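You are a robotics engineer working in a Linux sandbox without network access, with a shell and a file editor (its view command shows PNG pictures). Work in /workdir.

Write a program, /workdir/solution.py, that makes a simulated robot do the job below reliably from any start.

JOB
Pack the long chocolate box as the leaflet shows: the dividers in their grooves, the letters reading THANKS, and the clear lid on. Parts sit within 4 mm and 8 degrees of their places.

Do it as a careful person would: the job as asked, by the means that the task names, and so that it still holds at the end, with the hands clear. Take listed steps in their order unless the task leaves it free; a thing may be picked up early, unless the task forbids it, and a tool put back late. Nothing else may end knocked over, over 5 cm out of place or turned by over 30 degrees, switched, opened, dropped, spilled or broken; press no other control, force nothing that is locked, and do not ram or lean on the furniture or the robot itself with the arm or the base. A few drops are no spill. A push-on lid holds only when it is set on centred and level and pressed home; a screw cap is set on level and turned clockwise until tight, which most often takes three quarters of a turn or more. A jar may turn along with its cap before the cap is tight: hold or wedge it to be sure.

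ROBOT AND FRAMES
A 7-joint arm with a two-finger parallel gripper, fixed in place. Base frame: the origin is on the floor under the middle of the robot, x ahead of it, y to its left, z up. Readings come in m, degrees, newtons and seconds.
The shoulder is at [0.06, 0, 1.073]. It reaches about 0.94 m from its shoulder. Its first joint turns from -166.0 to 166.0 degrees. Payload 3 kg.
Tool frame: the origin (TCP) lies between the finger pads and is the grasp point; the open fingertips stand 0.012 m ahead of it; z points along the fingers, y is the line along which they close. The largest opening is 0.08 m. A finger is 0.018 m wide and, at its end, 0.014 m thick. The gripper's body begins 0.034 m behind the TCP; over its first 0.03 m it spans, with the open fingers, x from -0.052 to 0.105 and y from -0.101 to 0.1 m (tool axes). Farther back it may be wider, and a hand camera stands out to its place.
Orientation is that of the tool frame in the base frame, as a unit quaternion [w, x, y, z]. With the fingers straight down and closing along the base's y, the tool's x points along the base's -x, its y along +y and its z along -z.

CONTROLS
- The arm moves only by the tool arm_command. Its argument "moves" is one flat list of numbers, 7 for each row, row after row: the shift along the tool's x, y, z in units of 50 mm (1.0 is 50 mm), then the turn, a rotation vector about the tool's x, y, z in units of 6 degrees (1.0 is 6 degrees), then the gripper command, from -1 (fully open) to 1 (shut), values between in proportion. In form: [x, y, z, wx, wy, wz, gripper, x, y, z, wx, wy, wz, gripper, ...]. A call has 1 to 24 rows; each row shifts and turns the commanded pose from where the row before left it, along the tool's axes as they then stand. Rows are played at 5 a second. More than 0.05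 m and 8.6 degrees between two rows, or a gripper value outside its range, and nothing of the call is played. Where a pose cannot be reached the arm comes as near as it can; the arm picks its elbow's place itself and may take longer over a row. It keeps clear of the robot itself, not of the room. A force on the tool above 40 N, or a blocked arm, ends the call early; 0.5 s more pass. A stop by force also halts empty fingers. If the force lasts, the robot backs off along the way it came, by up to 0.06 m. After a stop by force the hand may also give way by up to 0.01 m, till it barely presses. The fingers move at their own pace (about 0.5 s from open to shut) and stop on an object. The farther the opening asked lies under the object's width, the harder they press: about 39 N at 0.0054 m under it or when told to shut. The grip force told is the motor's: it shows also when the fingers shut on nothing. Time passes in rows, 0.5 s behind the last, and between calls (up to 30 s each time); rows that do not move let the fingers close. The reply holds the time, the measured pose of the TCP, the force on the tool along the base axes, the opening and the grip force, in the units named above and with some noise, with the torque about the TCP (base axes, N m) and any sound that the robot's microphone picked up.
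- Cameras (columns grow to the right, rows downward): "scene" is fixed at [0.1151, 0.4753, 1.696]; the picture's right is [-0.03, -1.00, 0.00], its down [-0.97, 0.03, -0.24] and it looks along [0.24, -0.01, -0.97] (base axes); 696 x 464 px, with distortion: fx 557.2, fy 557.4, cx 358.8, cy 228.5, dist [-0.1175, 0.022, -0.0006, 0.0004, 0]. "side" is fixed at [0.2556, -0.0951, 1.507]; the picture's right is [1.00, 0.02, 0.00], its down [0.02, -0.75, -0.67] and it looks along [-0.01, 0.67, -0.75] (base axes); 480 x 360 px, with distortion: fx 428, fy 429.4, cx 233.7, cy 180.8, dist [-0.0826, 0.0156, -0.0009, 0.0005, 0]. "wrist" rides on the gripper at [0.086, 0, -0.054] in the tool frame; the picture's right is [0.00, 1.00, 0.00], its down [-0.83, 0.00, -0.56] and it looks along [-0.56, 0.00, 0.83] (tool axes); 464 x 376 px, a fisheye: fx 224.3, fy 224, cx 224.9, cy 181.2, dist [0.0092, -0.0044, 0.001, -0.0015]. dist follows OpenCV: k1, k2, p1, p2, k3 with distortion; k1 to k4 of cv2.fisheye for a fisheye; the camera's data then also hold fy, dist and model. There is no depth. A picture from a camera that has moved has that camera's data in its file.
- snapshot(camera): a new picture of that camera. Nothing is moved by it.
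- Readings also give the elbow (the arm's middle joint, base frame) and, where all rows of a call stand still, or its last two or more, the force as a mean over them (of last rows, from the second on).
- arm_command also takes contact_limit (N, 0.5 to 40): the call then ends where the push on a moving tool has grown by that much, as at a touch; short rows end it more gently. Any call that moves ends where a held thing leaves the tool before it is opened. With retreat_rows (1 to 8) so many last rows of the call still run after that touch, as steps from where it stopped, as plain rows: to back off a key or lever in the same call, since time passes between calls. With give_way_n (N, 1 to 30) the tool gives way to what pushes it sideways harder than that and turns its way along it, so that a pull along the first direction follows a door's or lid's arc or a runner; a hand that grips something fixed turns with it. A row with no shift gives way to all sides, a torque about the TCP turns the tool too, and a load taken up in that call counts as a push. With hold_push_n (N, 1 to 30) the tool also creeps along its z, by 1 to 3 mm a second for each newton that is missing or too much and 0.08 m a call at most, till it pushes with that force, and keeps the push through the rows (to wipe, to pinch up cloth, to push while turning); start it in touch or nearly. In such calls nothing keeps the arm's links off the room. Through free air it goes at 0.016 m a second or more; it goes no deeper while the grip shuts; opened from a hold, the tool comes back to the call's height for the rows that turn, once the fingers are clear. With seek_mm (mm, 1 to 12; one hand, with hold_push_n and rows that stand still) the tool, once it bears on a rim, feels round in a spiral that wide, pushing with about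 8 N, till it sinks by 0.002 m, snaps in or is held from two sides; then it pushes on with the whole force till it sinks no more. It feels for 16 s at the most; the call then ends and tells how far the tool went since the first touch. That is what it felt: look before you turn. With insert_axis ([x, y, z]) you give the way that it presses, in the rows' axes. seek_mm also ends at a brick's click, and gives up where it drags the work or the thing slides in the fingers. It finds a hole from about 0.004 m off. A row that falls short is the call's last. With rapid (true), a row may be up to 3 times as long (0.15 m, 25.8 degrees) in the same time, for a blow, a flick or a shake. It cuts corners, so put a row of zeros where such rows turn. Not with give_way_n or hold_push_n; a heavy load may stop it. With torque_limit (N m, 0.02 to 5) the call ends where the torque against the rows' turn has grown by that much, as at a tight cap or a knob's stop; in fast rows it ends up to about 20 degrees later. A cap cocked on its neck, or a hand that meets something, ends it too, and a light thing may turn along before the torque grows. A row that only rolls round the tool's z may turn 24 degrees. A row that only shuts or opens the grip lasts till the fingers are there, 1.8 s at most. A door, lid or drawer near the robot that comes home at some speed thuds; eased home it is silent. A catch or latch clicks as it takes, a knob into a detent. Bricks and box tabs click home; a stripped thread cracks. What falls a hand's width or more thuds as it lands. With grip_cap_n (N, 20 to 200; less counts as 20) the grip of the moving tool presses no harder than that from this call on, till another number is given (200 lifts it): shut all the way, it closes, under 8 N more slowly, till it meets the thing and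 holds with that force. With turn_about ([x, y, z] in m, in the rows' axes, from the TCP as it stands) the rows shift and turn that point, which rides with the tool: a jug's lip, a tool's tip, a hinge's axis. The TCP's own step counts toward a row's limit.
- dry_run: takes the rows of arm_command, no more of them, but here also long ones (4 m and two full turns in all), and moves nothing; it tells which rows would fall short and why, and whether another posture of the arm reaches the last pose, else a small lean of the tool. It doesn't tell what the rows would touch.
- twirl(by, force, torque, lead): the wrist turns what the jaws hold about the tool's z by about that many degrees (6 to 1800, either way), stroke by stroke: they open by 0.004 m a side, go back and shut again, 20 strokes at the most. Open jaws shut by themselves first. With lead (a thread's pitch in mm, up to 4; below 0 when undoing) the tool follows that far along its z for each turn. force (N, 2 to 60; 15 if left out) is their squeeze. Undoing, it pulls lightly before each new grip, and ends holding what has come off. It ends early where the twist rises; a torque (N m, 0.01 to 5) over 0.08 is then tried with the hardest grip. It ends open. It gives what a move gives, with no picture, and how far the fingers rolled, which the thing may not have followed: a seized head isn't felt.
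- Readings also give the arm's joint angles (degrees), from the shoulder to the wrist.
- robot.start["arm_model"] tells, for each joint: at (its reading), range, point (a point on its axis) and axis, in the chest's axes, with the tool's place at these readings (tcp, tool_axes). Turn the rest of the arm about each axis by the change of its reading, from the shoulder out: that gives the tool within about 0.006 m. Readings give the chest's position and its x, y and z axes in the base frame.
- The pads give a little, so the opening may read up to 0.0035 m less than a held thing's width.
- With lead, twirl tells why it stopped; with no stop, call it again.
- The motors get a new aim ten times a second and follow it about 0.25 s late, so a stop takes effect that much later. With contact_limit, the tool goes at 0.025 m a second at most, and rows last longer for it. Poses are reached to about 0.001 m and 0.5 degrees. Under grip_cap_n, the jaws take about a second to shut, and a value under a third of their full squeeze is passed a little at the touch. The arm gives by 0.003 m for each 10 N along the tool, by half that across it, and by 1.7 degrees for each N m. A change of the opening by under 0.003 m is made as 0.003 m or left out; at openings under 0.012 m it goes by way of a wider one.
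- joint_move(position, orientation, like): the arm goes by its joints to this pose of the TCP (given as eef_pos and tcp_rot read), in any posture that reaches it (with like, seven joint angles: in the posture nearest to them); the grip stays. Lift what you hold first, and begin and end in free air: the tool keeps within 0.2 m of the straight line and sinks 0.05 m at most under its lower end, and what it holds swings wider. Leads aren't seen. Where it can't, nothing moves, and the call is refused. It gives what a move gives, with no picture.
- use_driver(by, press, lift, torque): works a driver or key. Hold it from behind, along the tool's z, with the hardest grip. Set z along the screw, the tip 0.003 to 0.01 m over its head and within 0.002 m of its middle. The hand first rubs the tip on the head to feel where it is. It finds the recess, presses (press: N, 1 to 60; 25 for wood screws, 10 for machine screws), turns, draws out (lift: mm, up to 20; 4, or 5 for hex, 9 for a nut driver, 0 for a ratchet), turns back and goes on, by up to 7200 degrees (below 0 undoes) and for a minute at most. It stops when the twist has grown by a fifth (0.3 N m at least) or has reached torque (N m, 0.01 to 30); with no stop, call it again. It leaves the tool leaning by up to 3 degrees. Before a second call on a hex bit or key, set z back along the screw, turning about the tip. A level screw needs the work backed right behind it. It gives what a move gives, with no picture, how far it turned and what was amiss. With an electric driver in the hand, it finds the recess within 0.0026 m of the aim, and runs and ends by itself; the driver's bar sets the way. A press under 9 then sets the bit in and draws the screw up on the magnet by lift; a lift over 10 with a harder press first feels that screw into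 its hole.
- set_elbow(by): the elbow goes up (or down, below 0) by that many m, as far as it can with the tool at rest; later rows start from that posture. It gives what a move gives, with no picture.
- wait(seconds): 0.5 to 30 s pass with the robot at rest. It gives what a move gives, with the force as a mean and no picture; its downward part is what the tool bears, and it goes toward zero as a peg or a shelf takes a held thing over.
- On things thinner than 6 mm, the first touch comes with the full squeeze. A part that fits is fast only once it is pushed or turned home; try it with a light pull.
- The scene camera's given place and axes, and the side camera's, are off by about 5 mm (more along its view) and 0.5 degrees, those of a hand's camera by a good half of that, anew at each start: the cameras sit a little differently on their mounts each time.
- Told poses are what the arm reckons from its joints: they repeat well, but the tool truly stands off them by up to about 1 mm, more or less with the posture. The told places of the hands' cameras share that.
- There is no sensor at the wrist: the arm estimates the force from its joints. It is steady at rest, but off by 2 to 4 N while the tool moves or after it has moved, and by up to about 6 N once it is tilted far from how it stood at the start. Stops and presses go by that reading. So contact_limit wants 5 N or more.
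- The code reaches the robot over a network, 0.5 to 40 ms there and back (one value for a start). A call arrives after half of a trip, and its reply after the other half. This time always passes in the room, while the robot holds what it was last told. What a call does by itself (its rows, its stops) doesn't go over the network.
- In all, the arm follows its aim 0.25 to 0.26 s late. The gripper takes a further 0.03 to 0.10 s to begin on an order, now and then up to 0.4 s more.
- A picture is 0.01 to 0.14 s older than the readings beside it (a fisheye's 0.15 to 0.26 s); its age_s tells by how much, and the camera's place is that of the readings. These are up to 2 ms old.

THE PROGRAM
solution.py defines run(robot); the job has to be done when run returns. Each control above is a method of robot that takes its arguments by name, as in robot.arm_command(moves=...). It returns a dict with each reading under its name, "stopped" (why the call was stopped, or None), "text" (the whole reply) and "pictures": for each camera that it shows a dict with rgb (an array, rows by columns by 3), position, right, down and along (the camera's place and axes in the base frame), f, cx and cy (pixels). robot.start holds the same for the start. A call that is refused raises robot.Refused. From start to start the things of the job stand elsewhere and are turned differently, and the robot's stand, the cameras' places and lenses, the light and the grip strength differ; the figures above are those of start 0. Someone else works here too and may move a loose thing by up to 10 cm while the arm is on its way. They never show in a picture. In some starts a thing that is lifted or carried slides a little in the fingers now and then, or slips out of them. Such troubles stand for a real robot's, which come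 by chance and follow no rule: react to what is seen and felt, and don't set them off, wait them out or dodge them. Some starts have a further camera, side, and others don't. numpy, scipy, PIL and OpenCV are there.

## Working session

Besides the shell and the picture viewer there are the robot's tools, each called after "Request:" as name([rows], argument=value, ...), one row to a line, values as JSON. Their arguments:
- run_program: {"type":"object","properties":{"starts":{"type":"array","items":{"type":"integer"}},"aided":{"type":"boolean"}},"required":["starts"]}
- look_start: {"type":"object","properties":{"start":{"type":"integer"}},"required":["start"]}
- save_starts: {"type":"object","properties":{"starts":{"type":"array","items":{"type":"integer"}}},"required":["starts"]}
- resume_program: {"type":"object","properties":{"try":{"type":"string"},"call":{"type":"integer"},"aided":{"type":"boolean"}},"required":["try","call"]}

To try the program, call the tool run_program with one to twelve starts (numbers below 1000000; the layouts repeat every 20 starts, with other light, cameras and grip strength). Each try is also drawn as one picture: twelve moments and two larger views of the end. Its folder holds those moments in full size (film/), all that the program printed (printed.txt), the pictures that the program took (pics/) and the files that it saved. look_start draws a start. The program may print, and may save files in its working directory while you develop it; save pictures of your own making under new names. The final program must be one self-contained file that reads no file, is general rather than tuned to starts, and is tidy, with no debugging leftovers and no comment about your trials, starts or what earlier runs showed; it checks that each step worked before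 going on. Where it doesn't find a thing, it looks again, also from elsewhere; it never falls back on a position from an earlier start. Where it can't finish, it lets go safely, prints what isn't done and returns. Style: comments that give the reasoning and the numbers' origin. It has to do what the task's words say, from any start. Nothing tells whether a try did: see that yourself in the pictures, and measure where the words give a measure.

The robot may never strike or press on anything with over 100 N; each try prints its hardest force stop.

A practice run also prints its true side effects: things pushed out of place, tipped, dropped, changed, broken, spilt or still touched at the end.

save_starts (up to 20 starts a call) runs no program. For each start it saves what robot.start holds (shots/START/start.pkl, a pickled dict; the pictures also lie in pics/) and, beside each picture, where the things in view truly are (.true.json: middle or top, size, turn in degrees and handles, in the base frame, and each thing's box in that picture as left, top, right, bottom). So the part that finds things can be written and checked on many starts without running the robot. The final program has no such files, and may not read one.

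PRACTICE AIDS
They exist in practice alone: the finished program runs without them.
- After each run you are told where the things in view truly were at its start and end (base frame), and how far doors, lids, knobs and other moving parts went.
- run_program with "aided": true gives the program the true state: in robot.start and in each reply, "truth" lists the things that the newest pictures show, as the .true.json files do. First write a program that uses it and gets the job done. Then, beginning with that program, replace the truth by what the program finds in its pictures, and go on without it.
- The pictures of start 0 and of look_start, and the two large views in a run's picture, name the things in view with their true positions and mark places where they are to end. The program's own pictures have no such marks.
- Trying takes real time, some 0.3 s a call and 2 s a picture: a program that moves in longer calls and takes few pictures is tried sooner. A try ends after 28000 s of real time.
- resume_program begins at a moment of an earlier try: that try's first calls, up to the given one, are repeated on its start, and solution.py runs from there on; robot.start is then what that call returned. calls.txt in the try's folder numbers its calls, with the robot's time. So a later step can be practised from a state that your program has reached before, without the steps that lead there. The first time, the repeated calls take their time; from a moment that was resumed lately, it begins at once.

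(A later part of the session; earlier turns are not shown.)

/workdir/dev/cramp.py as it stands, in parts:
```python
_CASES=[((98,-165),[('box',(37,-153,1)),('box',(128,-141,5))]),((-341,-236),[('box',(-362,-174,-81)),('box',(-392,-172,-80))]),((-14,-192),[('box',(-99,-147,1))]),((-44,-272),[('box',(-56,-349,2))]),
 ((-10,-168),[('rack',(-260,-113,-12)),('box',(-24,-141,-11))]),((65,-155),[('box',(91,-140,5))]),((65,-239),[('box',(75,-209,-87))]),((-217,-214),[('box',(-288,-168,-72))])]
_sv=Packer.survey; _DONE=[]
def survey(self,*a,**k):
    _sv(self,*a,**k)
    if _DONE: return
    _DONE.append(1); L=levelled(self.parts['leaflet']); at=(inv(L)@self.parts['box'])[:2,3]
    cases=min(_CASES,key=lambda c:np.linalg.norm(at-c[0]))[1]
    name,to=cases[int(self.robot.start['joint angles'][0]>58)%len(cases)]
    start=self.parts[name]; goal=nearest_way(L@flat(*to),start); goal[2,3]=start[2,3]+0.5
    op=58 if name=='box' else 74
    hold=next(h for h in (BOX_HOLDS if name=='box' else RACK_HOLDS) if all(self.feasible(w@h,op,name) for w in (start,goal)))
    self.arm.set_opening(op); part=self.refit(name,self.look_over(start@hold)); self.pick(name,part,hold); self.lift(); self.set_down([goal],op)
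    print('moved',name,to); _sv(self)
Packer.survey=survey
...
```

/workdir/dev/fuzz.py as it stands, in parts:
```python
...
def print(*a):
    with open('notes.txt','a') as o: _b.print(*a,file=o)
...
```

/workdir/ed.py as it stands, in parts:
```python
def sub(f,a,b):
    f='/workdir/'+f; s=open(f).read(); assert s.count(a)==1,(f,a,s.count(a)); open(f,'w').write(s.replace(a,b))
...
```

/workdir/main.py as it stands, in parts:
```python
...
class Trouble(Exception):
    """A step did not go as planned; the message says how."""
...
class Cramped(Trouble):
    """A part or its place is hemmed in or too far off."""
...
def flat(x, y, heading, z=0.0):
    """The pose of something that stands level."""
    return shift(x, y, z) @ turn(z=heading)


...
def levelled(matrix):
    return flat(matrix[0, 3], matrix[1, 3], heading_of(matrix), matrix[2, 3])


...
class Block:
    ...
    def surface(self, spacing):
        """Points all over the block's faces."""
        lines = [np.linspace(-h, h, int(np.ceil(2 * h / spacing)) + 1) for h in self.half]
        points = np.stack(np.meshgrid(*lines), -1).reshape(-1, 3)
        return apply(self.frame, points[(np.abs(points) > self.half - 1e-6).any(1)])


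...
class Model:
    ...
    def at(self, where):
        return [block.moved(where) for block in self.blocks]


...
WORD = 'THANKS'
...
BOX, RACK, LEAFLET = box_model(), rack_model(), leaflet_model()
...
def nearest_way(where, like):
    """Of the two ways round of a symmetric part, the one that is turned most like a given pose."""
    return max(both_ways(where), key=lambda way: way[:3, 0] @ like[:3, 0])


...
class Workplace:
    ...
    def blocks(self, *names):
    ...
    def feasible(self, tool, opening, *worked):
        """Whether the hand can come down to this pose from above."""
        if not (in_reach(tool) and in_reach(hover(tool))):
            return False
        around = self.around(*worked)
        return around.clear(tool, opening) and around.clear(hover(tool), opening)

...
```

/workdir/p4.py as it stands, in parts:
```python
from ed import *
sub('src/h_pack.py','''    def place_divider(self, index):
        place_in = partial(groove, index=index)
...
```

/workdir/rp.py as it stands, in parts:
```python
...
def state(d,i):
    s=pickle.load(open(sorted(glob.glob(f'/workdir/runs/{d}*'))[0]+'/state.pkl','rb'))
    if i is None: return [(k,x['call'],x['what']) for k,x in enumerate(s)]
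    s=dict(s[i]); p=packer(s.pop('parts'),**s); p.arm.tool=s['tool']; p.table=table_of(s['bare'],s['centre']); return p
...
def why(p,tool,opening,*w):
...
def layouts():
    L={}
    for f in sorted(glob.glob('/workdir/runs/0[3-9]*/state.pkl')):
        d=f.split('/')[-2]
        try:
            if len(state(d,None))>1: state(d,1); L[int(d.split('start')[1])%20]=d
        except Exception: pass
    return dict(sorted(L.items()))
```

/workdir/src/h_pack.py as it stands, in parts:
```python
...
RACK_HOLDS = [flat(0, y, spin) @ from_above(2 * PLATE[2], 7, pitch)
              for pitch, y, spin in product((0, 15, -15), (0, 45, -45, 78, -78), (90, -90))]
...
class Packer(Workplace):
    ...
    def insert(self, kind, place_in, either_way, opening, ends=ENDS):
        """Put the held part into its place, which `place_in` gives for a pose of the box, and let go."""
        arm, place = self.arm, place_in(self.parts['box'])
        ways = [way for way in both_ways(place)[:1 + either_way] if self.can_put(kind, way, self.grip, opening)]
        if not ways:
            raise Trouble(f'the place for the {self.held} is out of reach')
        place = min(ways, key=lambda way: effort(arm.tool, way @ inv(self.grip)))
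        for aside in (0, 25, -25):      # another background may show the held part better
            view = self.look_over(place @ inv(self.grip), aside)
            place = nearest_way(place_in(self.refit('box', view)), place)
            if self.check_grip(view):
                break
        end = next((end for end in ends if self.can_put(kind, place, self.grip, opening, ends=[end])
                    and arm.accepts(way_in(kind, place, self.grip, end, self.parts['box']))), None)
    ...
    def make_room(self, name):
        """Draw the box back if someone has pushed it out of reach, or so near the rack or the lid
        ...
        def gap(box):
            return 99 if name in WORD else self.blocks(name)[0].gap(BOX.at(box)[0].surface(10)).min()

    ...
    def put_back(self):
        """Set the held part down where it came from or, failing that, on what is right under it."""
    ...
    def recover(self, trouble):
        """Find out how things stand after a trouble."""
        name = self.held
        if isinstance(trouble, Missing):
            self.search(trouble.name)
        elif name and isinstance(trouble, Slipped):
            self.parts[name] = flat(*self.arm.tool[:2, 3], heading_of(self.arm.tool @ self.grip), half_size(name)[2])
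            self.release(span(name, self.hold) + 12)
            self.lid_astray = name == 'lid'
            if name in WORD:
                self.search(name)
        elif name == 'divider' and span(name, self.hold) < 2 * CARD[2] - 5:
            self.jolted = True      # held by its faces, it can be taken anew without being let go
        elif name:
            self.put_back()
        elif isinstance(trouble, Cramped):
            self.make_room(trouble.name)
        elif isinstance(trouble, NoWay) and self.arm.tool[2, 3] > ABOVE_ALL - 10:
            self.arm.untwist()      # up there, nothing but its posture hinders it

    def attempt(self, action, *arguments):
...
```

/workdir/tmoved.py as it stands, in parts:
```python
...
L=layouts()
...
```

Request:
run_program(starts=[31,51,32,52,36,43,34,54,28,37,22])

```text
start 31: the program ran to its end; ended at 537 s after 436 calls; force stops 0; side effects: none; picture: runs/063_start31/film.png
truly, at the start (base frame, m): long chocolate box middle [0.29, 0.528, 0.729], turned -44.0 degrees; card divider middle [0.059, 0.622, 0.743], turned -43.0 degrees; card divider middle [0.084, 0.649, 0.743], turned -43.0 degrees; card divider middle [0.108, 0.675, 0.743], turned -43.0 degrees; card divider middle [0.133, 0.701, 0.743], turned -43.0 degrees; card divider middle [0.157, 0.728, 0.743], turned -43.0 degrees; pink letter chocolate middle [0.5, 0.456, 0.74], turned -106.0 degrees; yellow letter chocolate middle [0.331, 0.333, 0.736], turned 139.0 degrees; green letter chocolate middle [0.276, 0.37, 0.732], turned -172.0 degrees; blue letter chocolate middle [0.13, 0.488, 0.732], turned 33.0 degrees; orange letter chocolate middle [0.519, 0.385, 0.74], turned 117.0 degrees; purple letter chocolate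 middle [0.182, 0.413, 0.732], turned 10.0 degrees; clear chocolate box lid middle [0.325, 0.624, 0.736], turned -42.0 degrees; divider rack middle [0.108, 0.675, 0.729], turned -43.0 degrees
truly, at the end (base frame, m): long chocolate box middle [0.322, 0.507, 0.729], turned -39.0 degrees; card divider middle [0.267, 0.552, 0.737], turned -129.0 degrees; card divider middle [0.295, 0.529, 0.737], turned -129.0 degrees; card divider middle [0.322, 0.507, 0.737], turned -129.0 degrees; card divider middle [0.35, 0.484, 0.737], turned -129.0 degrees; card divider middle [0.377, 0.462, 0.737], turned -129.0 degrees; pink letter chocolate middle [0.254, 0.563, 0.736], turned -40.0 degrees; yellow letter chocolate middle [0.282, 0.54, 0.736], turned 140.0 degrees; green letter chocolate middle [0.309, 0.517, 0.736], turned -39.0 degrees; blue letter chocolate middle [0.336, 0.496, 0.736], turned -40.0 degrees; orange letter chocolate middle [0.364, 0.472, 0.736], turned -40.0 degrees; purple letter chocolate middle [0.391, 0.45, 0.736], turned -39.0 degrees; clear chocolate box lid middle [0.322, 0.507, 0.74], turned -39.0 degrees; setting board middle [0.45, 0.373, 0.724], turned -51.0 degrees; divider rack middle [0.107, 0.673, 0.729], turned -44.0 degrees; chocolate leaflet middle [0.401, 0.782, 0.853], turned -44.0 degrees
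truly, parts that move: top small-parts cabinet drawer slides from 0 (shut) to 315 (open) mm: 0 at the start, 0 to 0 on the way, 0 at the end
moved box (128, -141, 5)
Trouble: there is no way to move the lid.
slide box [  0. -22.   0.]
slide lid [  0. -15.   0.]
The box is packed.

start 51: the program ran to its end; ended at 537 s after 437 calls; force stops 0; side effects: none; picture: runs/063_start51/film.png
truly, at the start (base frame, m): long chocolate box middle [0.29, 0.528, 0.729], turned -44.0 degrees; card divider middle [0.059, 0.622, 0.743], turned -43.0 degrees; card divider middle [0.084, 0.649, 0.743], turned -43.0 degrees; card divider middle [0.108, 0.675, 0.743], turned -43.0 degrees; card divider middle [0.133, 0.701, 0.743], turned -43.0 degrees; card divider middle [0.157, 0.728, 0.743], turned -43.0 degrees; pink letter chocolate middle [0.5, 0.456, 0.74], turned -106.0 degrees; yellow letter chocolate middle [0.331, 0.333, 0.736], turned 139.0 degrees; green letter chocolate middle [0.276, 0.37, 0.732], turned -172.0 degrees; blue letter chocolate middle [0.13, 0.488, 0.732], turned 33.0 degrees; orange letter chocolate middle [0.519, 0.385, 0.74], turned 117.0 degrees; purple letter chocolate middle [0.182, 0.413, 0.732], turned 10.0 degrees; clear chocolate box lid middle [0.325, 0.624, 0.736], turned -42.0 degrees; setting board middle [0.449, 0.373, 0.724], turned -51.0 degrees
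truly, at the end (base frame, m): long chocolate box middle [0.243, 0.567, 0.729], turned -43.0 degrees; card divider middle [0.191, 0.616, 0.737], turned -133.0 degrees; card divider middle [0.216, 0.591, 0.737], turned -133.0 degrees; card divider middle [0.243, 0.567, 0.737], turned -133.0 degrees; card divider middle [0.268, 0.542, 0.737], turned -133.0 degrees; card divider middle [0.294, 0.518, 0.737], turned -133.0 degrees; pink letter chocolate middle [0.178, 0.627, 0.736], turned -43.0 degrees; yellow letter chocolate middle [0.203, 0.603, 0.736], turned 138.0 degrees; green letter chocolate middle [0.23, 0.579, 0.736], turned -42.0 degrees; blue letter chocolate middle [0.255, 0.555, 0.736], turned -43.0 degrees; orange letter chocolate middle [0.281, 0.53, 0.736], turned -43.0 degrees; purple letter chocolate middle [0.308, 0.507, 0.736], turned -43.0 degrees; clear chocolate box lid middle [0.242, 0.567, 0.74], turned -43.0 degrees; divider rack middle [0.106, 0.673, 0.729], turned -43.0 degrees; setting board middle [0.449, 0.373, 0.724], turned -51.0 degrees; chocolate leaflet middle [0.401, 0.782, 0.853], turned -44.0 degrees
truly, parts that move: top small-parts cabinet drawer slides from 0 (shut) to 315 (open) mm: 0 at the start, 0 to 0 on the way, 0 at the end
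moved box (37, -153, 1)
Trouble: there is no way to move the lid.
slide box [  0. -22.   0.]
slide lid [ -0. -15.   0.]
The box is packed.

start 32: the program ran to its end; ended at 780 s after 595 calls; force stops 0; side effects: none; picture: runs/063_start32/film.png
truly, at the start (base frame, m): long chocolate box middle [0.073, 0.728, 0.729], turned 55.0 degrees; card divider middle [0.17, 0.562, 0.743], turned -50.0 degrees; card divider middle [0.198, 0.585, 0.743], turned -50.0 degrees; card divider middle [0.225, 0.608, 0.743], turned -50.0 degrees; card divider middle [0.253, 0.631, 0.743], turned -50.0 degrees; card divider middle [0.28, 0.654, 0.743], turned -50.0 degrees; pink letter chocolate middle [0.385, 0.306, 0.737], turned 157.0 degrees; yellow letter chocolate middle [0.4, 0.242, 0.732], turned -116.0 degrees; green letter chocolate middle [0.649, 0.468, 0.732], turned -34.0 degrees; blue letter chocolate middle [0.406, 0.398, 0.732], turned -84.0 degrees; orange letter chocolate middle [0.31, 0.55, 0.732], turned -122.0 degrees; purple letter chocolate middle [0.361, 0.438, 0.732], turned -47.0 degrees; clear chocolate box lid middle [0.442, 0.612, 0.736], turned -45.0 degrees; divider rack middle [0.225, 0.608, 0.729], turned -50.0 degrees; setting board middle [0.497, 0.355, 0.724], turned -47.0 degrees; chocolate leaflet middle [0.548, 0.716, 0.853], turned -46.0 degrees
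truly, at the end (base frame, m): long chocolate box middle [0.063, 0.753, 0.729], turned 39.0 degrees; card divider middle [0.119, 0.798, 0.737], turned -51.0 degrees; card divider middle [0.091, 0.776, 0.737], turned -51.0 degrees; card divider middle [0.064, 0.753, 0.737], turned -51.0 degrees; card divider middle [0.036, 0.731, 0.737], turned -51.0 degrees; card divider middle [0.008, 0.708, 0.737], turned -51.0 degrees; pink letter chocolate middle [0.132, 0.81, 0.736], turned -141.0 degrees; yellow letter chocolate middle [0.104, 0.787, 0.736], turned -140.0 degrees; green letter chocolate middle [0.076, 0.764, 0.736], turned -140.0 degrees; blue letter chocolate middle [0.05, 0.741, 0.736], turned 39.0 degrees; orange letter chocolate middle [0.022, 0.72, 0.736], turned -141.0 degrees; purple letter chocolate middle [-0.005, 0.697, 0.736], turned 39.0 degrees; clear chocolate box lid middle [0.063, 0.753, 0.74], turned 39.0 degrees; divider rack middle [0.225, 0.607, 0.729], turned -50.0 degrees; peach wrapping sheet middle [-0.28, 0.562, 0.62], its own corners [[-0.456, 0.562, 0.62], [-0.279, 0.385, 0.62], [-0.103, 0.562, 0.62], [-0.28, 0.739, 0.62]], 100% lying open
truly, parts that move: top small-parts cabinet drawer slides from 0 (shut) to 315 (open) mm: 0 at the start, 0 to 0 on the way, 0 at the end
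moved box (-392, -172, -80)
Trouble: there is no way to move the rack.
slide box [ 60.  15. -12.]
Trouble: the part slipped out of the fingers.
Trouble: the part slipped out of the fingers.
slide lid [ -0. -30.   0.]
The box is packed.

start 52: the program ran to its end; ended at 597 s after 463 calls; force stops 0; side effects: none; picture: runs/063_start52/film.png
truly, at the start (base frame, m): long chocolate box middle [0.074, 0.728, 0.729], turned 55.0 degrees; card divider middle [0.17, 0.562, 0.743], turned -50.0 degrees; card divider middle [0.198, 0.585, 0.743], turned -50.0 degrees; card divider middle [0.225, 0.608, 0.743], turned -50.0 degrees; card divider middle [0.253, 0.631, 0.743], turned -50.0 degrees; card divider middle [0.281, 0.654, 0.743], turned -50.0 degrees; pink letter chocolate middle [0.385, 0.306, 0.737], turned 157.0 degrees; yellow letter chocolate middle [0.4, 0.242, 0.732], turned -116.0 degrees; green letter chocolate middle [0.649, 0.467, 0.732], turned -34.0 degrees; blue letter chocolate middle [0.406, 0.398, 0.732], turned -84.0 degrees; orange letter chocolate middle [0.31, 0.55, 0.732], turned -122.0 degrees; purple letter chocolate middle [0.361, 0.438, 0.732], turned -47.0 degrees; clear chocolate box lid middle [0.442, 0.612, 0.736], turned -45.0 degrees; setting board middle [0.497, 0.355, 0.724], turned -47.0 degrees; divider rack middle [0.225, 0.608, 0.729], turned -50.0 degrees; chocolate leaflet middle [0.548, 0.716, 0.853], turned -46.0 degrees
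truly, at the end (base frame, m): long chocolate box middle [0.104, 0.76, 0.729], turned 38.0 degrees; card divider middle [0.16, 0.804, 0.737], turned -52.0 degrees; card divider middle [0.132, 0.782, 0.737], turned -51.0 degrees; card divider middle [0.104, 0.76, 0.737], turned -52.0 degrees; card divider middle [0.076, 0.738, 0.737], turned -52.0 degrees; card divider middle [0.048, 0.716, 0.737], turned -52.0 degrees; pink letter chocolate middle [0.173, 0.815, 0.736], turned -141.0 degrees; yellow letter chocolate middle [0.146, 0.793, 0.736], turned 38.0 degrees; green letter chocolate middle [0.118, 0.772, 0.736], turned -142.0 degrees; blue letter chocolate middle [0.09, 0.749, 0.736], turned 39.0 degrees; orange letter chocolate middle [0.062, 0.727, 0.736], turned -142.0 degrees; purple letter chocolate middle [0.035, 0.705, 0.736], turned 39.0 degrees; clear chocolate box lid middle [0.103, 0.759, 0.74], turned 39.0 degrees; divider rack middle [0.227, 0.61, 0.729], turned -50.0 degrees; peach wrapping sheet middle [-0.279, 0.562, 0.62], its own corners [[-0.456, 0.562, 0.62], [-0.279, 0.385, 0.62], [-0.103, 0.562, 0.62], [-0.279, 0.739, 0.62]], 100% lying open
truly, parts that move: top small-parts cabinet drawer slides from 0 (shut) to 315 (open) mm: 0 at the start, 0 to 0 on the way, 0 at the end
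moved box (-362, -174, -81)
Trouble: there is no way to move the rack.
slide box [ 22.  15. -12.]
slide lid [ 15. -45.   0.]
The box is packed.

start 36: the program ran to its end; ended at 480 s after 397 calls; force stops 0; side effects: none; picture: runs/063_start36/film.png
truly, at the start (base frame, m): long chocolate box middle [0.401, -0.257, 0.729], turned -136.0 degrees; card divider middle [0.458, 0.023, 0.743], turned -144.0 degrees; card divider middle [0.479, -0.006, 0.743], turned -144.0 degrees; card divider middle [0.5, -0.035, 0.743], turned -144.0 degrees; card divider middle [0.521, -0.064, 0.743], turned -144.0 degrees; card divider middle [0.542, -0.094, 0.743], turned -144.0 degrees; pink letter chocolate middle [0.176, -0.271, 0.732], turned -7.0 degrees; yellow letter chocolate middle [0.321, -0.239, 0.732], turned -98.0 degrees; green letter chocolate middle [0.226, -0.228, 0.732], turned -35.0 degrees; blue letter chocolate middle [0.347, -0.518, 0.732], turned 13.0 degrees; orange letter chocolate middle [0.403, -0.352, 0.732], turned 140.0 degrees; purple letter chocolate middle [0.334, -0.125, 0.732], turned -16.0 degrees; clear chocolate box lid middle [0.505, -0.334, 0.736], turned -134.0 degrees; setting board middle [0.262, -0.396, 0.724], turned -135.0 degrees; sealed wafer carton middle [0.059, -0.719, 0.791], turned -150.0 degrees; chocolate leaflet middle [0.593, -0.471, 0.853], turned -135.0 degrees
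truly, at the end (base frame, m): long chocolate box middle [0.432, -0.255, 0.729], turned -136.0 degrees; card divider middle [0.484, -0.205, 0.737], turned 134.0 degrees; card divider middle [0.458, -0.23, 0.737], turned 134.0 degrees; card divider middle [0.433, -0.255, 0.737], turned 134.0 degrees; card divider middle [0.407, -0.279, 0.737], turned 134.0 degrees; card divider middle [0.381, -0.305, 0.737], turned 134.0 degrees; pink letter chocolate middle [0.496, -0.193, 0.736], turned -136.0 degrees; yellow letter chocolate middle [0.471, -0.218, 0.736], turned -136.0 degrees; green letter chocolate middle [0.446, -0.242, 0.736], turned -136.0 degrees; blue letter chocolate middle [0.421, -0.267, 0.736], turned 44.0 degrees; orange letter chocolate middle [0.394, -0.292, 0.736], turned -136.0 degrees; purple letter chocolate middle [0.369, -0.317, 0.736], turned 44.0 degrees; clear chocolate box lid middle [0.433, -0.254, 0.74], turned -136.0 degrees; divider rack middle [0.5, -0.034, 0.729], turned -144.0 degrees; setting board middle [0.262, -0.396, 0.724], turned -135.0 degrees; chocolate leaflet middle [0.593, -0.471, 0.853], turned -135.0 degrees
truly, parts that move: top small-parts cabinet drawer slides from 0 (shut) to 315 (open) mm: 0 at the start, 0 to 0 on the way, 0 at the end
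Trouble: the box is not to be seen.
slide lid [ -0. -22.   0.]
The box is packed.

start 43: the program ran to its end; ended at 721 s after 547 calls; force stops 0; side effects: none; picture: runs/063_start43/film.png
truly, at the start (base frame, m): long chocolate box middle [0.333, 0.165, 0.729], turned -87.0 degrees; card divider middle [0.28, 0.33, 0.743], turned -86.0 degrees; card divider middle [0.315, 0.332, 0.743], turned -86.0 degrees; card divider middle [0.351, 0.335, 0.743], turned -86.0 degrees; card divider middle [0.387, 0.337, 0.743], turned -86.0 degrees; card divider middle [0.423, 0.339, 0.743], turned -86.0 degrees; pink letter chocolate middle [0.396, -0.18, 0.736], turned 174.0 degrees; yellow letter chocolate middle [0.36, -0.017, 0.736], turned -90.0 degrees; green letter chocolate middle [0.424, 0.069, 0.732], turned -21.0 degrees; blue letter chocolate middle [0.456, 0.006, 0.732], turned -167.0 degrees; orange letter chocolate middle [0.291, -0.025, 0.732], turned -74.0 degrees; purple letter chocolate middle [0.262, 0.029, 0.732], turned 77.0 degrees; clear chocolate box lid middle [0.55, 0.151, 0.736], turned -87.0 degrees; divider rack middle [0.351, 0.335, 0.729], turned -86.0 degrees
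truly, at the end (base frame, m): long chocolate box middle [0.31, 0.179, 0.729], turned -86.0 degrees; card divider middle [0.305, 0.25, 0.737], turned 4.0 degrees; card divider middle [0.308, 0.215, 0.737], turned -176.0 degrees; card divider middle [0.313, 0.144, 0.737], turned -176.0 degrees; card divider middle [0.315, 0.108, 0.737], turned -176.0 degrees; pink letter chocolate middle [0.304, 0.268, 0.736], turned -86.0 degrees; yellow letter chocolate middle [0.307, 0.232, 0.736], turned -86.0 degrees; green letter chocolate middle [0.31, 0.196, 0.736], turned -86.0 degrees; blue letter chocolate middle [0.311, 0.162, 0.736], turned -86.0 degrees; orange letter chocolate middle [0.314, 0.127, 0.736], turned -86.0 degrees; purple letter chocolate middle [0.316, 0.091, 0.736], turned 94.0 degrees; clear chocolate box lid middle [0.31, 0.18, 0.74], turned -86.0 degrees; divider rack middle [0.351, 0.335, 0.729], turned -86.0 degrees; setting board middle [0.429, -0.102, 0.724], turned -93.0 degrees; chocolate leaflet middle [0.699, 0.12, 0.853], turned -90.0 degrees
truly, parts that move: top small-parts cabinet drawer slides from 0 (shut) to 315 (open) mm: 0 at the start, 0 to 0 on the way, 0 at the end
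moved box (-56, -349, 2)
Trouble: the part slipped out of the fingers.
Trouble: the N did not go in.
Trouble: there is no way to move the S.
slide box [ 0. 45.  0.]
slide lid [ -0. -30.   0.]
The box is packed.

start 34: the program ran to its end; ended at 594 s after 482 calls; force stops 0; side effects: none; picture: runs/063_start34/film.png
truly, at the start (base frame, m): long chocolate box middle [0.321, 0.639, 0.729], turned 123.0 degrees; card divider middle [0.103, 0.727, 0.743], turned -57.0 degrees; card divider middle [0.133, 0.747, 0.743], turned -57.0 degrees; card divider middle [0.163, 0.767, 0.743], turned -57.0 degrees; card divider middle [0.193, 0.786, 0.743], turned -57.0 degrees; card divider middle [0.223, 0.806, 0.743], turned -57.0 degrees; pink letter chocolate middle [0.611, 0.508, 0.732], turned 105.0 degrees; yellow letter chocolate middle [0.192, 0.579, 0.732], turned 107.0 degrees; green letter chocolate middle [0.39, 0.399, 0.739], turned -14.0 degrees; blue letter chocolate middle [0.25, 0.484, 0.732], turned -56.0 degrees; orange letter chocolate middle [0.305, 0.422, 0.732], turned -168.0 degrees; purple letter chocolate middle [0.476, 0.561, 0.732], turned -2.0 degrees; clear chocolate box lid middle [0.428, 0.698, 0.736], turned -46.0 degrees; divider rack middle [0.163, 0.767, 0.729], turned -57.0 degrees
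truly, at the end (base frame, m): long chocolate box middle [0.309, 0.652, 0.729], turned 129.0 degrees; card divider middle [0.265, 0.707, 0.737], turned -141.0 degrees; card divider middle [0.287, 0.68, 0.737], turned -141.0 degrees; card divider middle [0.332, 0.624, 0.737], turned -141.0 degrees; card divider middle [0.354, 0.597, 0.737], turned -141.0 degrees; pink letter chocolate middle [0.255, 0.722, 0.736], turned -51.0 degrees; yellow letter chocolate middle [0.276, 0.694, 0.736], turned 129.0 degrees; green letter chocolate middle [0.299, 0.665, 0.736], turned -51.0 degrees; blue letter chocolate middle [0.32, 0.637, 0.736], turned -51.0 degrees; orange letter chocolate middle [0.343, 0.61, 0.736], turned -51.0 degrees; purple letter chocolate middle [0.365, 0.582, 0.736], turned -52.0 degrees; clear chocolate box lid middle [0.309, 0.652, 0.74], turned -51.0 degrees; divider rack middle [0.162, 0.768, 0.729], turned -56.0 degrees; chocolate leaflet middle [0.511, 0.82, 0.853], turned -44.0 degrees; setting board middle [0.502, 0.438, 0.724], turned -45.0 degrees
truly, parts that move: top small-parts cabinet drawer slides from 0 (shut) to 315 (open) mm: 0 at the start, 0 to 0 on the way, 0 at the end
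moved box (-24, -141, -11)
slide rack [  0.   0. -12.]
Trouble: the T is not to be seen.
Trouble: there is no way to move the lid.
slide box [  0. -22.   0.]
slide lid [  0. -45.   0.]
The box is packed.

start 54: the program crashed; ended at 26 s after 23 calls; force stops 0; side effects: none; picture: runs/063_start54/film.png
truly, at the start (base frame, m): long chocolate box middle [0.32, 0.639, 0.729], turned 123.0 degrees; card divider middle [0.103, 0.727, 0.743], turned -57.0 degrees; card divider middle [0.133, 0.747, 0.743], turned -57.0 degrees; card divider middle [0.163, 0.767, 0.743], turned -57.0 degrees; card divider middle [0.193, 0.786, 0.743], turned -57.0 degrees; card divider middle [0.223, 0.806, 0.743], turned -57.0 degrees; pink letter chocolate middle [0.611, 0.508, 0.732], turned 105.0 degrees; yellow letter chocolate middle [0.192, 0.58, 0.732], turned 107.0 degrees; green letter chocolate middle [0.39, 0.399, 0.739], turned -14.0 degrees; blue letter chocolate middle [0.25, 0.484, 0.732], turned -56.0 degrees; orange letter chocolate middle [0.304, 0.422, 0.732], turned -168.0 degrees; purple letter chocolate middle [0.475, 0.561, 0.732], turned -2.0 degrees; clear chocolate box lid middle [0.428, 0.698, 0.736], turned -46.0 degrees
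truly, at the end (base frame, m): long chocolate box middle [0.32, 0.639, 0.729], turned 123.0 degrees; card divider middle [0.103, 0.727, 0.743], turned -57.0 degrees; card divider middle [0.133, 0.747, 0.743], turned -57.0 degrees; card divider middle [0.163, 0.767, 0.743], turned -57.0 degrees; card divider middle [0.193, 0.786, 0.743], turned -57.0 degrees; card divider middle [0.223, 0.806, 0.743], turned -57.0 degrees; pink letter chocolate middle [0.611, 0.508, 0.732], turned 105.0 degrees; yellow letter chocolate middle [0.192, 0.58, 0.732], turned 107.0 degrees; green letter chocolate middle [0.39, 0.399, 0.739], turned -14.0 degrees; blue letter chocolate middle [0.25, 0.484, 0.732], turned -56.0 degrees; orange letter chocolate middle [0.304, 0.422, 0.732], turned -168.0 degrees; purple letter chocolate middle [0.475, 0.561, 0.732], turned -2.0 degrees; clear chocolate box lid middle [0.428, 0.698, 0.736], turned -46.0 degrees; divider rack middle [0.163, 0.767, 0.729], turned -57.0 degrees; chocolate leaflet middle [0.51, 0.82, 0.853], turned -44.0 degrees; setting board middle [0.502, 0.439, 0.724], turned -45.0 degrees
Traceback (most recent call last):
  File "solution.py", line 2469, in run
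    try: _run(_R(robot))
         ~~~~^^^^^^^^^^^
  File "solution.py", line 2428, in run
    undone = Packer(robot).pack()
  File "solution.py", line 2411, in pack
    if not self.attempt(self.survey):
           ~~~~~~~~~~~~^^^^^^^^^^^^^
  File "solution.py", line 2454, in attempt
    return _att(self,action,*a)
  File "solution.py", line 2394, in attempt
    action(*arguments)
    ~~~~~~^^^^^^^^^^^^
  File "solution.py", line 2484, in survey
    hold=next(h for h in (BOX_HOLDS if name=='box' else RACK_HOLDS) if all(self.feasible(w@h,op,name) for w in (start,goal)))
StopIteration

start 28: the program ran to its end; ended at 579 s after 452 calls; force stops 0; side effects: none; picture: runs/063_start28/film.png
truly, at the start (base frame, m): long chocolate box middle [0.735, 0.12, 0.729], turned -90.0 degrees; card divider middle [0.686, 0.361, 0.743], turned -100.0 degrees; card divider middle [0.722, 0.354, 0.743], turned -100.0 degrees; card divider middle [0.757, 0.348, 0.743], turned -100.0 degrees; card divider middle [0.793, 0.341, 0.743], turned -100.0 degrees; card divider middle [0.828, 0.335, 0.743], turned -100.0 degrees; pink letter chocolate middle [0.594, 0.126, 0.732], turned -167.0 degrees; yellow letter chocolate middle [0.658, 0.018, 0.732], turned -141.0 degrees; green letter chocolate middle [0.656, 0.158, 0.732], turned 71.0 degrees; blue letter chocolate middle [0.63, -0.107, 0.736], turned 114.0 degrees; orange letter chocolate middle [0.55, -0.025, 0.732], turned 123.0 degrees; purple letter chocolate middle [0.627, 0.216, 0.732], turned 113.0 degrees; clear chocolate box lid middle [0.812, 0.152, 0.736], turned -88.0 degrees; setting board middle [0.749, -0.097, 0.724], turned -87.0 degrees
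truly, at the end (base frame, m): long chocolate box middle [0.728, 0.089, 0.729], turned -87.0 degrees; card divider middle [0.724, 0.16, 0.737], turned -177.0 degrees; card divider middle [0.726, 0.124, 0.737], turned -177.0 degrees; card divider middle [0.73, 0.053, 0.737], turned 3.0 degrees; card divider middle [0.733, 0.018, 0.737], turned 3.0 degrees; pink letter chocolate middle [0.723, 0.177, 0.736], turned -86.0 degrees; yellow letter chocolate middle [0.726, 0.141, 0.736], turned -86.0 degrees; green letter chocolate middle [0.728, 0.106, 0.736], turned -86.0 degrees; blue letter chocolate middle [0.729, 0.07, 0.736], turned 93.0 degrees; orange letter chocolate middle [0.732, 0.036, 0.736], turned -87.0 degrees; purple letter chocolate middle [0.734, 0.0, 0.736], turned 93.0 degrees; clear chocolate box lid middle [0.728, 0.089, 0.74], turned -86.0 degrees; setting board middle [0.749, -0.097, 0.724], turned -87.0 degrees; divider rack middle [0.756, 0.348, 0.729], turned -100.0 degrees; chocolate leaflet middle [0.986, 0.181, 0.853], turned -91.0 degrees
moved box (91, -140, 5)
slide rack [  0.   0. -24.]
Trouble: there is no way to move the lid.
slide box [  0. -22.   0.]
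The box is packed.

start 37: the program ran to its end; ended at 529 s after 433 calls; force stops 0; side effects: none; picture: runs/063_start37/film.png
truly, at the start (base frame, m): long chocolate box middle [0.375, 0.427, 0.729], turned 52.0 degrees; card divider middle [0.158, 0.615, 0.743], turned -77.0 degrees; card divider middle [0.193, 0.624, 0.743], turned -77.0 degrees; card divider middle [0.228, 0.632, 0.743], turned -77.0 degrees; card divider middle [0.263, 0.64, 0.743], turned -77.0 degrees; card divider middle [0.298, 0.649, 0.743], turned -77.0 degrees; pink letter chocolate middle [0.472, 0.329, 0.74], turned 0.0 degrees; yellow letter chocolate middle [0.435, 0.232, 0.732], turned 124.0 degrees; green letter chocolate middle [0.36, 0.539, 0.732], turned 117.0 degrees; blue letter chocolate middle [0.664, 0.439, 0.732], turned -121.0 degrees; orange letter chocolate middle [0.611, 0.47, 0.732], turned -17.0 degrees; purple letter chocolate middle [0.267, 0.489, 0.732], turned -144.0 degrees; clear chocolate box lid middle [0.442, 0.612, 0.736], turned -45.0 degrees; divider rack middle [0.228, 0.632, 0.729], turned -77.0 degrees
truly, at the end (base frame, m): long chocolate box middle [0.4, 0.436, 0.729], turned 46.0 degrees; card divider middle [0.449, 0.487, 0.737], turned -44.0 degrees; card divider middle [0.424, 0.462, 0.737], turned -44.0 degrees; card divider middle [0.4, 0.436, 0.737], turned -44.0 degrees; card divider middle [0.375, 0.41, 0.737], turned -44.0 degrees; card divider middle [0.351, 0.384, 0.737], turned -44.0 degrees; pink letter chocolate middle [0.462, 0.5, 0.736], turned -134.0 degrees; yellow letter chocolate middle [0.437, 0.475, 0.736], turned 47.0 degrees; green letter chocolate middle [0.412, 0.449, 0.736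], turned -134.0 degrees; blue letter chocolate middle [0.387, 0.424, 0.736], turned -133.0 degrees; orange letter chocolate middle [0.364, 0.398, 0.736], turned -134.0 degrees; purple letter chocolate middle [0.338, 0.373, 0.736], turned -134.0 degrees; clear chocolate box lid middle [0.4, 0.437, 0.74], turned -134.0 degrees; setting board middle [0.502, 0.368, 0.724], turned -45.0 degrees; divider rack middle [0.23, 0.633, 0.729], turned -76.0 degrees; chocolate leaflet middle [0.565, 0.707, 0.853], turned -45.0 degrees
moved box (75, -209, -87)
slide lid [ 15. -22.  24.]
Trouble: the lid is not to be seen.
The box is packed.

start 22: the program ran to its end; ended at 573 s after 434 calls; force stops 0; side effects: none; picture: runs/063_start22/film.png
truly, at the start (base frame, m): long chocolate box middle [0.061, 0.703, 0.729], turned 57.0 degrees; card divider middle [0.105, 0.545, 0.743], turned -32.0 degrees; card divider middle [0.124, 0.576, 0.743], turned -32.0 degrees; card divider middle [0.144, 0.606, 0.743], turned -32.0 degrees; card divider middle [0.163, 0.637, 0.743], turned -32.0 degrees; card divider middle [0.182, 0.667, 0.743], turned -32.0 degrees; pink letter chocolate middle [0.232, 0.572, 0.732], turned 83.0 degrees; yellow letter chocolate middle [0.45, 0.281, 0.738], turned 99.0 degrees; green letter chocolate middle [0.312, 0.5, 0.732], turned 11.0 degrees; blue letter chocolate middle [0.268, 0.378, 0.732], turned -72.0 degrees; orange letter chocolate middle [0.231, 0.429, 0.732], turned 36.0 degrees; purple letter chocolate middle [0.547, 0.508, 0.732], turned -171.0 degrees; clear chocolate box lid middle [0.363, 0.622, 0.736], turned -42.0 degrees; divider rack middle [0.144, 0.606, 0.729], turned -32.0 degrees; setting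 board middle [0.431, 0.368, 0.724], turned -45.0 degrees
truly, at the end (base frame, m): long chocolate box middle [0.048, 0.751, 0.729], turned 48.0 degrees; card divider middle [0.096, 0.804, 0.737], turned -42.0 degrees; card divider middle [0.071, 0.777, 0.737], turned -42.0 degrees; card divider middle [0.048, 0.751, 0.737], turned -42.0 degrees; card divider middle [0.024, 0.724, 0.737], turned -42.0 degrees; card divider middle [0.0, 0.697, 0.737], turned -42.0 degrees; pink letter chocolate middle [0.107, 0.816, 0.736], turned -132.0 degrees; yellow letter chocolate middle [0.083, 0.791, 0.736], turned -132.0 degrees; green letter chocolate middle [0.06, 0.765, 0.736], turned -132.0 degrees; blue letter chocolate middle [0.035, 0.738, 0.736], turned 48.0 degrees; orange letter chocolate middle [0.012, 0.712, 0.736], turned -132.0 degrees; purple letter chocolate middle [-0.012, 0.686, 0.736], turned -132.0 degrees; clear chocolate box lid middle [0.048, 0.75, 0.74], turned 49.0 degrees; divider rack middle [0.145, 0.607, 0.729], turned -33.0 degrees; chocolate leaflet middle [0.434, 0.758, 0.853], turned -46.0 degrees
truly, parts that move: top small-parts cabinet drawer slides from 0 (shut) to 315 (open) mm: 0 at the start, 0 to 0 on the way, 0 at the end
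moved box (-288, -168, -72)
Trouble: there is no way to move the rack.
slide box [ 30.  15. -12.]
slide lid [  0. -45.   0.]
The box is packed.
```

```bash
cd /workdir && python - <<'E'
from ed import *
f='src/h_pack.py'
sub(f,"raise Trouble(f'the place for the {self.held} is out of reach')","raise Cramped(self.held)")
sub(f,'''        elif isinstance(trouble, Cramped):
            self.make_room(trouble.name)
''','')
sub(f,'''        elif name == 'divider' and span''','''        elif isinstance(trouble, Cramped):
            if name:
                self.put_back()
            self.make_room(trouble.name)
        elif name == 'divider' and span''')
sub(f,"return 99 if name in WORD else self.blocks(name)[0].gap(BOX.at(box)[0].surface(10)).min()","return self.blocks(name)[0].gap(BOX.at(box)[0].surface(10)).min() if name in ('rack', 'lid') else 99")
sub('dev/cramp.py',"print('moved',name,to); _sv(self)","print('moved',name,to); self.parts[name]=start")
sub('dev/cramp.py',"[('rack',(-260,-113,-12)),('box',(-24,-141,-11))]","[('rack',(-311,-175,-15)),('rack',(-212,-111,-15))]")
sub('dev/cramp.py',"if all(self.feasible(w@h,op,name) for w in (start,goal)))","if all(self.feasible(w@h,op-5,name) for w in (start,goal)))")
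E
python build.py log cramp; cat > t.py <<'E'
from tmoved import *
p=state(L[14],1); Lf=levelled(p.parts['leaflet']); start=p.parts['rack']
for to in ((-311,-175,-15),(-212,-111,-15),(-260,-113,-12)):
    goal=nearest_way(Lf@flat(*to),start); goal[2,3]=start[2,3]+.5
    print([(i,why(p,start@h,69,'rack')) for i,h in enumerate(RACK_HOLDS) if p.feasible(goal@h,74,'rack')])
E
sed -i "s/runs\/0\[3-9\]\*\/state.pkl')):/runs\/0[3-5]*\/state.pkl')):/" rp.py; python t.py
```

```text
[(18, ''), (29, '')]
[(8, ''), (9, ''), (14, ''), (18, '')]
[(18, '')]
```

Request:
run_program(starts=[32,52,22,34,54])

```text
start 32: the program ran to its end; ended at 635 s after 495 calls; force stops 0; side effects: none; picture: runs/064_start32/film.png
truly, at the start (base frame, m): long chocolate box middle [0.073, 0.728, 0.729], turned 55.0 degrees; card divider middle [0.17, 0.562, 0.743], turned -50.0 degrees; card divider middle [0.198, 0.585, 0.743], turned -50.0 degrees; card divider middle [0.225, 0.608, 0.743], turned -50.0 degrees; card divider middle [0.253, 0.631, 0.743], turned -50.0 degrees; card divider middle [0.28, 0.654, 0.743], turned -50.0 degrees; pink letter chocolate middle [0.385, 0.306, 0.737], turned 157.0 degrees; yellow letter chocolate middle [0.4, 0.242, 0.732], turned -116.0 degrees; green letter chocolate middle [0.649, 0.468, 0.732], turned -34.0 degrees; blue letter chocolate middle [0.406, 0.398, 0.732], turned -84.0 degrees; orange letter chocolate middle [0.31, 0.55, 0.732], turned -122.0 degrees; purple letter chocolate middle [0.361, 0.438, 0.732], turned -47.0 degrees; clear chocolate box lid middle [0.442, 0.612, 0.736], turned -45.0 degrees; divider rack middle [0.225, 0.608, 0.729], turned -50.0 degrees; setting board middle [0.497,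 0.355, 0.724], turned -47.0 degrees; chocolate leaflet middle [0.548, 0.716, 0.853], turned -46.0 degrees
truly, at the end (base frame, m): long chocolate box middle [0.065, 0.754, 0.729], turned 39.0 degrees; card divider middle [0.12, 0.799, 0.737], turned -51.0 degrees; card divider middle [0.093, 0.776, 0.737], turned -51.0 degrees; card divider middle [0.065, 0.754, 0.737], turned -50.0 degrees; card divider middle [0.037, 0.731, 0.737], turned -51.0 degrees; card divider middle [0.01, 0.708, 0.737], turned -51.0 degrees; pink letter chocolate middle [0.133, 0.811, 0.736], turned -141.0 degrees; yellow letter chocolate middle [0.106, 0.787, 0.736], turned -140.0 degrees; green letter chocolate middle [0.079, 0.766, 0.736], turned -141.0 degrees; blue letter chocolate middle [0.052, 0.743, 0.736], turned 40.0 degrees; orange letter chocolate middle [0.024, 0.72, 0.736], turned -141.0 degrees; purple letter chocolate middle [-0.003, 0.698, 0.736], turned 40.0 degrees; clear chocolate box lid middle [0.065, 0.753, 0.74], turned 40.0 degrees; divider rack middle [0.225, 0.608, 0.729], turned -50.0 degrees; chocolate leaflet middle [0.548, 0.716, 0.853], turned -46.0 degrees
truly, parts that move: top small-parts cabinet drawer slides from 0 (shut) to 315 (open) mm: 0 at the start, 0 to 0 on the way, 0 at the end
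moved box (-392, -172, -80)
Trouble: the box is not to be seen.
Trouble: there is no way to move the divider.
slide box [ 60.  15. -12.]
Trouble: the part slipped out of the fingers.
slide lid [  0. -30.  12.]
The box is packed.

start 52: the program ran to its end; ended at 598 s after 452 calls; force stops 0; side effects: none; picture: runs/064_start52/film.png
truly, at the start (base frame, m): long chocolate box middle [0.074, 0.728, 0.729], turned 55.0 degrees; card divider middle [0.17, 0.562, 0.743], turned -50.0 degrees; card divider middle [0.198, 0.585, 0.743], turned -50.0 degrees; card divider middle [0.225, 0.608, 0.743], turned -50.0 degrees; card divider middle [0.253, 0.631, 0.743], turned -50.0 degrees; card divider middle [0.281, 0.654, 0.743], turned -50.0 degrees; pink letter chocolate middle [0.385, 0.306, 0.737], turned 157.0 degrees; yellow letter chocolate middle [0.4, 0.242, 0.732], turned -116.0 degrees; green letter chocolate middle [0.649, 0.467, 0.732], turned -34.0 degrees; blue letter chocolate middle [0.406, 0.398, 0.732], turned -84.0 degrees; orange letter chocolate middle [0.31, 0.55, 0.732], turned -122.0 degrees; purple letter chocolate middle [0.361, 0.438, 0.732], turned -47.0 degrees; clear chocolate box lid middle [0.442, 0.612, 0.736], turned -45.0 degrees; setting board middle [0.497, 0.355, 0.724], turned -47.0 degrees; divider rack middle [0.225, 0.608, 0.729], turned -50.0 degrees; chocolate leaflet middle [0.548, 0.716, 0.853], turned -46.0 degrees
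truly, at the end (base frame, m): long chocolate box middle [0.019, 0.756, 0.729], turned 41.0 degrees; card divider middle [0.072, 0.804, 0.737], turned -49.0 degrees; card divider middle [0.046, 0.78, 0.737], turned -49.0 degrees; card divider middle [0.019, 0.756, 0.737], turned -48.0 degrees; card divider middle [-0.008, 0.733, 0.737], turned -49.0 degrees; card divider middle [-0.034, 0.709, 0.737], turned -49.0 degrees; pink letter chocolate middle [0.086, 0.815, 0.736], turned -138.0 degrees; yellow letter chocolate middle [0.059, 0.791, 0.736], turned -139.0 degrees; green letter chocolate middle [0.032, 0.768, 0.736], turned -139.0 degrees; blue letter chocolate middle [0.006, 0.744, 0.736], turned 41.0 degrees; orange letter chocolate middle [-0.021, 0.72, 0.736], turned -139.0 degrees; purple letter chocolate middle [-0.046, 0.698, 0.736], turned 41.0 degrees; clear chocolate box lid middle [0.019, 0.755, 0.74], turned 42.0 degrees; divider rack middle [0.225, 0.608, 0.729], turned -50.0 degrees
truly, parts that move: top small-parts cabinet drawer slides from 0 (shut) to 315 (open) mm: 0 at the start, 0 to 0 on the way, 0 at the end
Trouble: the box is not to be seen.
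Trouble: there is no way to move the rack.
slide box [ 45.  15. -12.]
slide lid [ 15. -45.   0.]
The box is packed.

start 22: the program ran to its end; ended at 586 s after 467 calls; force stops 0; side effects: none; picture: runs/064_start22/film.png
truly, at the start (base frame, m): long chocolate box middle [0.061, 0.703, 0.729], turned 57.0 degrees; card divider middle [0.105, 0.545, 0.743], turned -32.0 degrees; card divider middle [0.124, 0.576, 0.743], turned -32.0 degrees; card divider middle [0.144, 0.606, 0.743], turned -32.0 degrees; card divider middle [0.163, 0.637, 0.743], turned -32.0 degrees; card divider middle [0.182, 0.667, 0.743], turned -32.0 degrees; pink letter chocolate middle [0.232, 0.572, 0.732], turned 83.0 degrees; yellow letter chocolate middle [0.45, 0.281, 0.738], turned 99.0 degrees; green letter chocolate middle [0.312, 0.5, 0.732], turned 11.0 degrees; blue letter chocolate middle [0.268, 0.378, 0.732], turned -72.0 degrees; orange letter chocolate middle [0.231, 0.429, 0.732], turned 36.0 degrees; purple letter chocolate middle [0.547, 0.508, 0.732], turned -171.0 degrees; clear chocolate box lid middle [0.363, 0.622, 0.736], turned -42.0 degrees; divider rack middle [0.144, 0.606, 0.729], turned -32.0 degrees; setting board middle [0.431, 0.368, 0.724], turned -45.0 degrees
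truly, at the end (base frame, m): long chocolate box middle [0.046, 0.751, 0.729], turned 48.0 degrees; card divider middle [0.094, 0.804, 0.737], turned -42.0 degrees; card divider middle [0.069, 0.777, 0.737], turned -42.0 degrees; card divider middle [0.046, 0.751, 0.737], turned -41.0 degrees; card divider middle [0.022, 0.724, 0.737], turned -42.0 degrees; card divider middle [-0.002, 0.697, 0.737], turned -42.0 degrees; pink letter chocolate middle [0.104, 0.816, 0.736], turned -132.0 degrees; yellow letter chocolate middle [0.081, 0.79, 0.736], turned -132.0 degrees; green letter chocolate middle [0.058, 0.764, 0.736], turned -131.0 degrees; blue letter chocolate middle [0.033, 0.738, 0.736], turned 48.0 degrees; orange letter chocolate middle [0.011, 0.712, 0.736], turned -132.0 degrees; purple letter chocolate middle [-0.014, 0.685, 0.736], turned -132.0 degrees; clear chocolate box lid middle [0.046, 0.75, 0.74], turned 48.0 degrees; divider rack middle [0.143, 0.606, 0.729], turned -32.0 degrees; chocolate leaflet middle [0.434, 0.758, 0.853], turned -46.0 degrees
truly, parts that move: top small-parts cabinet drawer slides from 0 (shut) to 315 (open) mm: 0 at the start, 0 to 0 on the way, 0 at the end
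moved box (-288, -168, -72)
Trouble: the box is not to be seen.
Trouble: there is no way to move the divider.
slide box [ 30.  15. -12.]
Trouble: the T is not to be seen.
slide lid [  0. -45.   0.]
The box is packed.

start 34: the program ran to its end; ended at 542 s after 442 calls; force stops 0; side effects: none; picture: runs/064_start34/film.png
truly, at the start (base frame, m): long chocolate box middle [0.321, 0.639, 0.729], turned 123.0 degrees; card divider middle [0.103, 0.727, 0.743], turned -57.0 degrees; card divider middle [0.133, 0.747, 0.743], turned -57.0 degrees; card divider middle [0.163, 0.767, 0.743], turned -57.0 degrees; card divider middle [0.193, 0.786, 0.743], turned -57.0 degrees; card divider middle [0.223, 0.806, 0.743], turned -57.0 degrees; pink letter chocolate middle [0.611, 0.508, 0.732], turned 105.0 degrees; yellow letter chocolate middle [0.192, 0.579, 0.732], turned 107.0 degrees; green letter chocolate middle [0.39, 0.399, 0.739], turned -14.0 degrees; blue letter chocolate middle [0.25, 0.484, 0.732], turned -56.0 degrees; orange letter chocolate middle [0.305, 0.422, 0.732], turned -168.0 degrees; purple letter chocolate middle [0.476, 0.561, 0.732], turned -2.0 degrees; clear chocolate box lid middle [0.428, 0.698, 0.736], turned -46.0 degrees; divider rack middle [0.163, 0.767, 0.729], turned -57.0 degrees
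truly, at the end (base frame, m): long chocolate box middle [0.326, 0.641, 0.729], turned 126.0 degrees; card divider middle [0.285, 0.699, 0.737], turned -144.0 degrees; card divider middle [0.305, 0.67, 0.737], turned -144.0 degrees; card divider middle [0.347, 0.611, 0.737], turned -144.0 degrees; card divider middle [0.368, 0.583, 0.737], turned -144.0 degrees; pink letter chocolate middle [0.275, 0.712, 0.736], turned -54.0 degrees; yellow letter chocolate middle [0.295, 0.684, 0.736], turned 126.0 degrees; green letter chocolate middle [0.316, 0.655, 0.736], turned -54.0 degrees; blue letter chocolate middle [0.336, 0.626, 0.736], turned -54.0 degrees; orange letter chocolate middle [0.357, 0.598, 0.736], turned -54.0 degrees; purple letter chocolate middle [0.379, 0.568, 0.736], turned -54.0 degrees; clear chocolate box lid middle [0.325, 0.641, 0.74], turned -54.0 degrees; divider rack middle [0.215, 0.822, 0.729], turned -60.0 degrees; setting board middle [0.502, 0.438, 0.724], turned -45.0 degrees; chocolate leaflet middle [0.511, 0.82, 0.853], turned -44.0 degrees
truly, parts that move: top small-parts cabinet drawer slides from 0 (shut) to 315 (open) mm: 0 at the start, 0 to 0 on the way, 0 at the end
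moved rack (-212, -111, -15)
Trouble: the rack is not to be seen.
slide rack [ 30. -45. -24.]
slide lid [ 15. -45.   0.]
The box is packed.

start 54: the program ran to its end; ended at 557 s after 482 calls; force stops 0; side effects: none; picture: runs/064_start54/film.png
truly, at the start (base frame, m): long chocolate box middle [0.32, 0.639, 0.729], turned 123.0 degrees; card divider middle [0.103, 0.727, 0.743], turned -57.0 degrees; card divider middle [0.133, 0.747, 0.743], turned -57.0 degrees; card divider middle [0.163, 0.767, 0.743], turned -57.0 degrees; card divider middle [0.193, 0.786, 0.743], turned -57.0 degrees; card divider middle [0.223, 0.806, 0.743], turned -57.0 degrees; pink letter chocolate middle [0.611, 0.508, 0.732], turned 105.0 degrees; yellow letter chocolate middle [0.192, 0.58, 0.732], turned 107.0 degrees; green letter chocolate middle [0.39, 0.399, 0.739], turned -14.0 degrees; blue letter chocolate middle [0.25, 0.484, 0.732], turned -56.0 degrees; orange letter chocolate middle [0.304, 0.422, 0.732], turned -168.0 degrees; purple letter chocolate middle [0.475, 0.561, 0.732], turned -2.0 degrees; clear chocolate box lid middle [0.428, 0.698, 0.736], turned -46.0 degrees
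truly, at the end (base frame, m): long chocolate box middle [0.317, 0.632, 0.729], turned 125.0 degrees; card divider middle [0.276, 0.69, 0.737], turned -145.0 degrees; card divider middle [0.296, 0.661, 0.737], turned -145.0 degrees; card divider middle [0.317, 0.632, 0.737], turned -145.0 degrees; card divider middle [0.337, 0.602, 0.737], turned -145.0 degrees; card divider middle [0.357, 0.573, 0.737], turned -145.0 degrees; pink letter chocolate middle [0.268, 0.705, 0.736], turned -56.0 degrees; yellow letter chocolate middle [0.288, 0.676, 0.736], turned 125.0 degrees; green letter chocolate middle [0.307, 0.647, 0.736], turned -56.0 degrees; blue letter chocolate middle [0.326, 0.617, 0.736], turned -56.0 degrees; orange letter chocolate middle [0.347, 0.588, 0.736], turned -55.0 degrees; purple letter chocolate middle [0.367, 0.559, 0.736], turned -55.0 degrees; clear chocolate box lid middle [0.316, 0.632, 0.74], turned -55.0 degrees; setting board middle [0.502, 0.439, 0.724], turned -45.0 degrees; divider rack middle [0.1, 0.845, 0.729], turned -60.0 degrees; chocolate leaflet middle [0.51, 0.82, 0.853], turned -44.0 degrees
truly, parts that move: top small-parts cabinet drawer slides from 0 (shut) to 315 (open) mm: 0 at the start, 0 to 0 on the way, 0 at the end
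moved rack (-311, -175, -15)
Trouble: the rack is not to be seen.
slide rack [ 45. -22. -24.]
Trouble: the H is not to be seen.
slide lid [  0. -45.   0.]
The box is packed.
```

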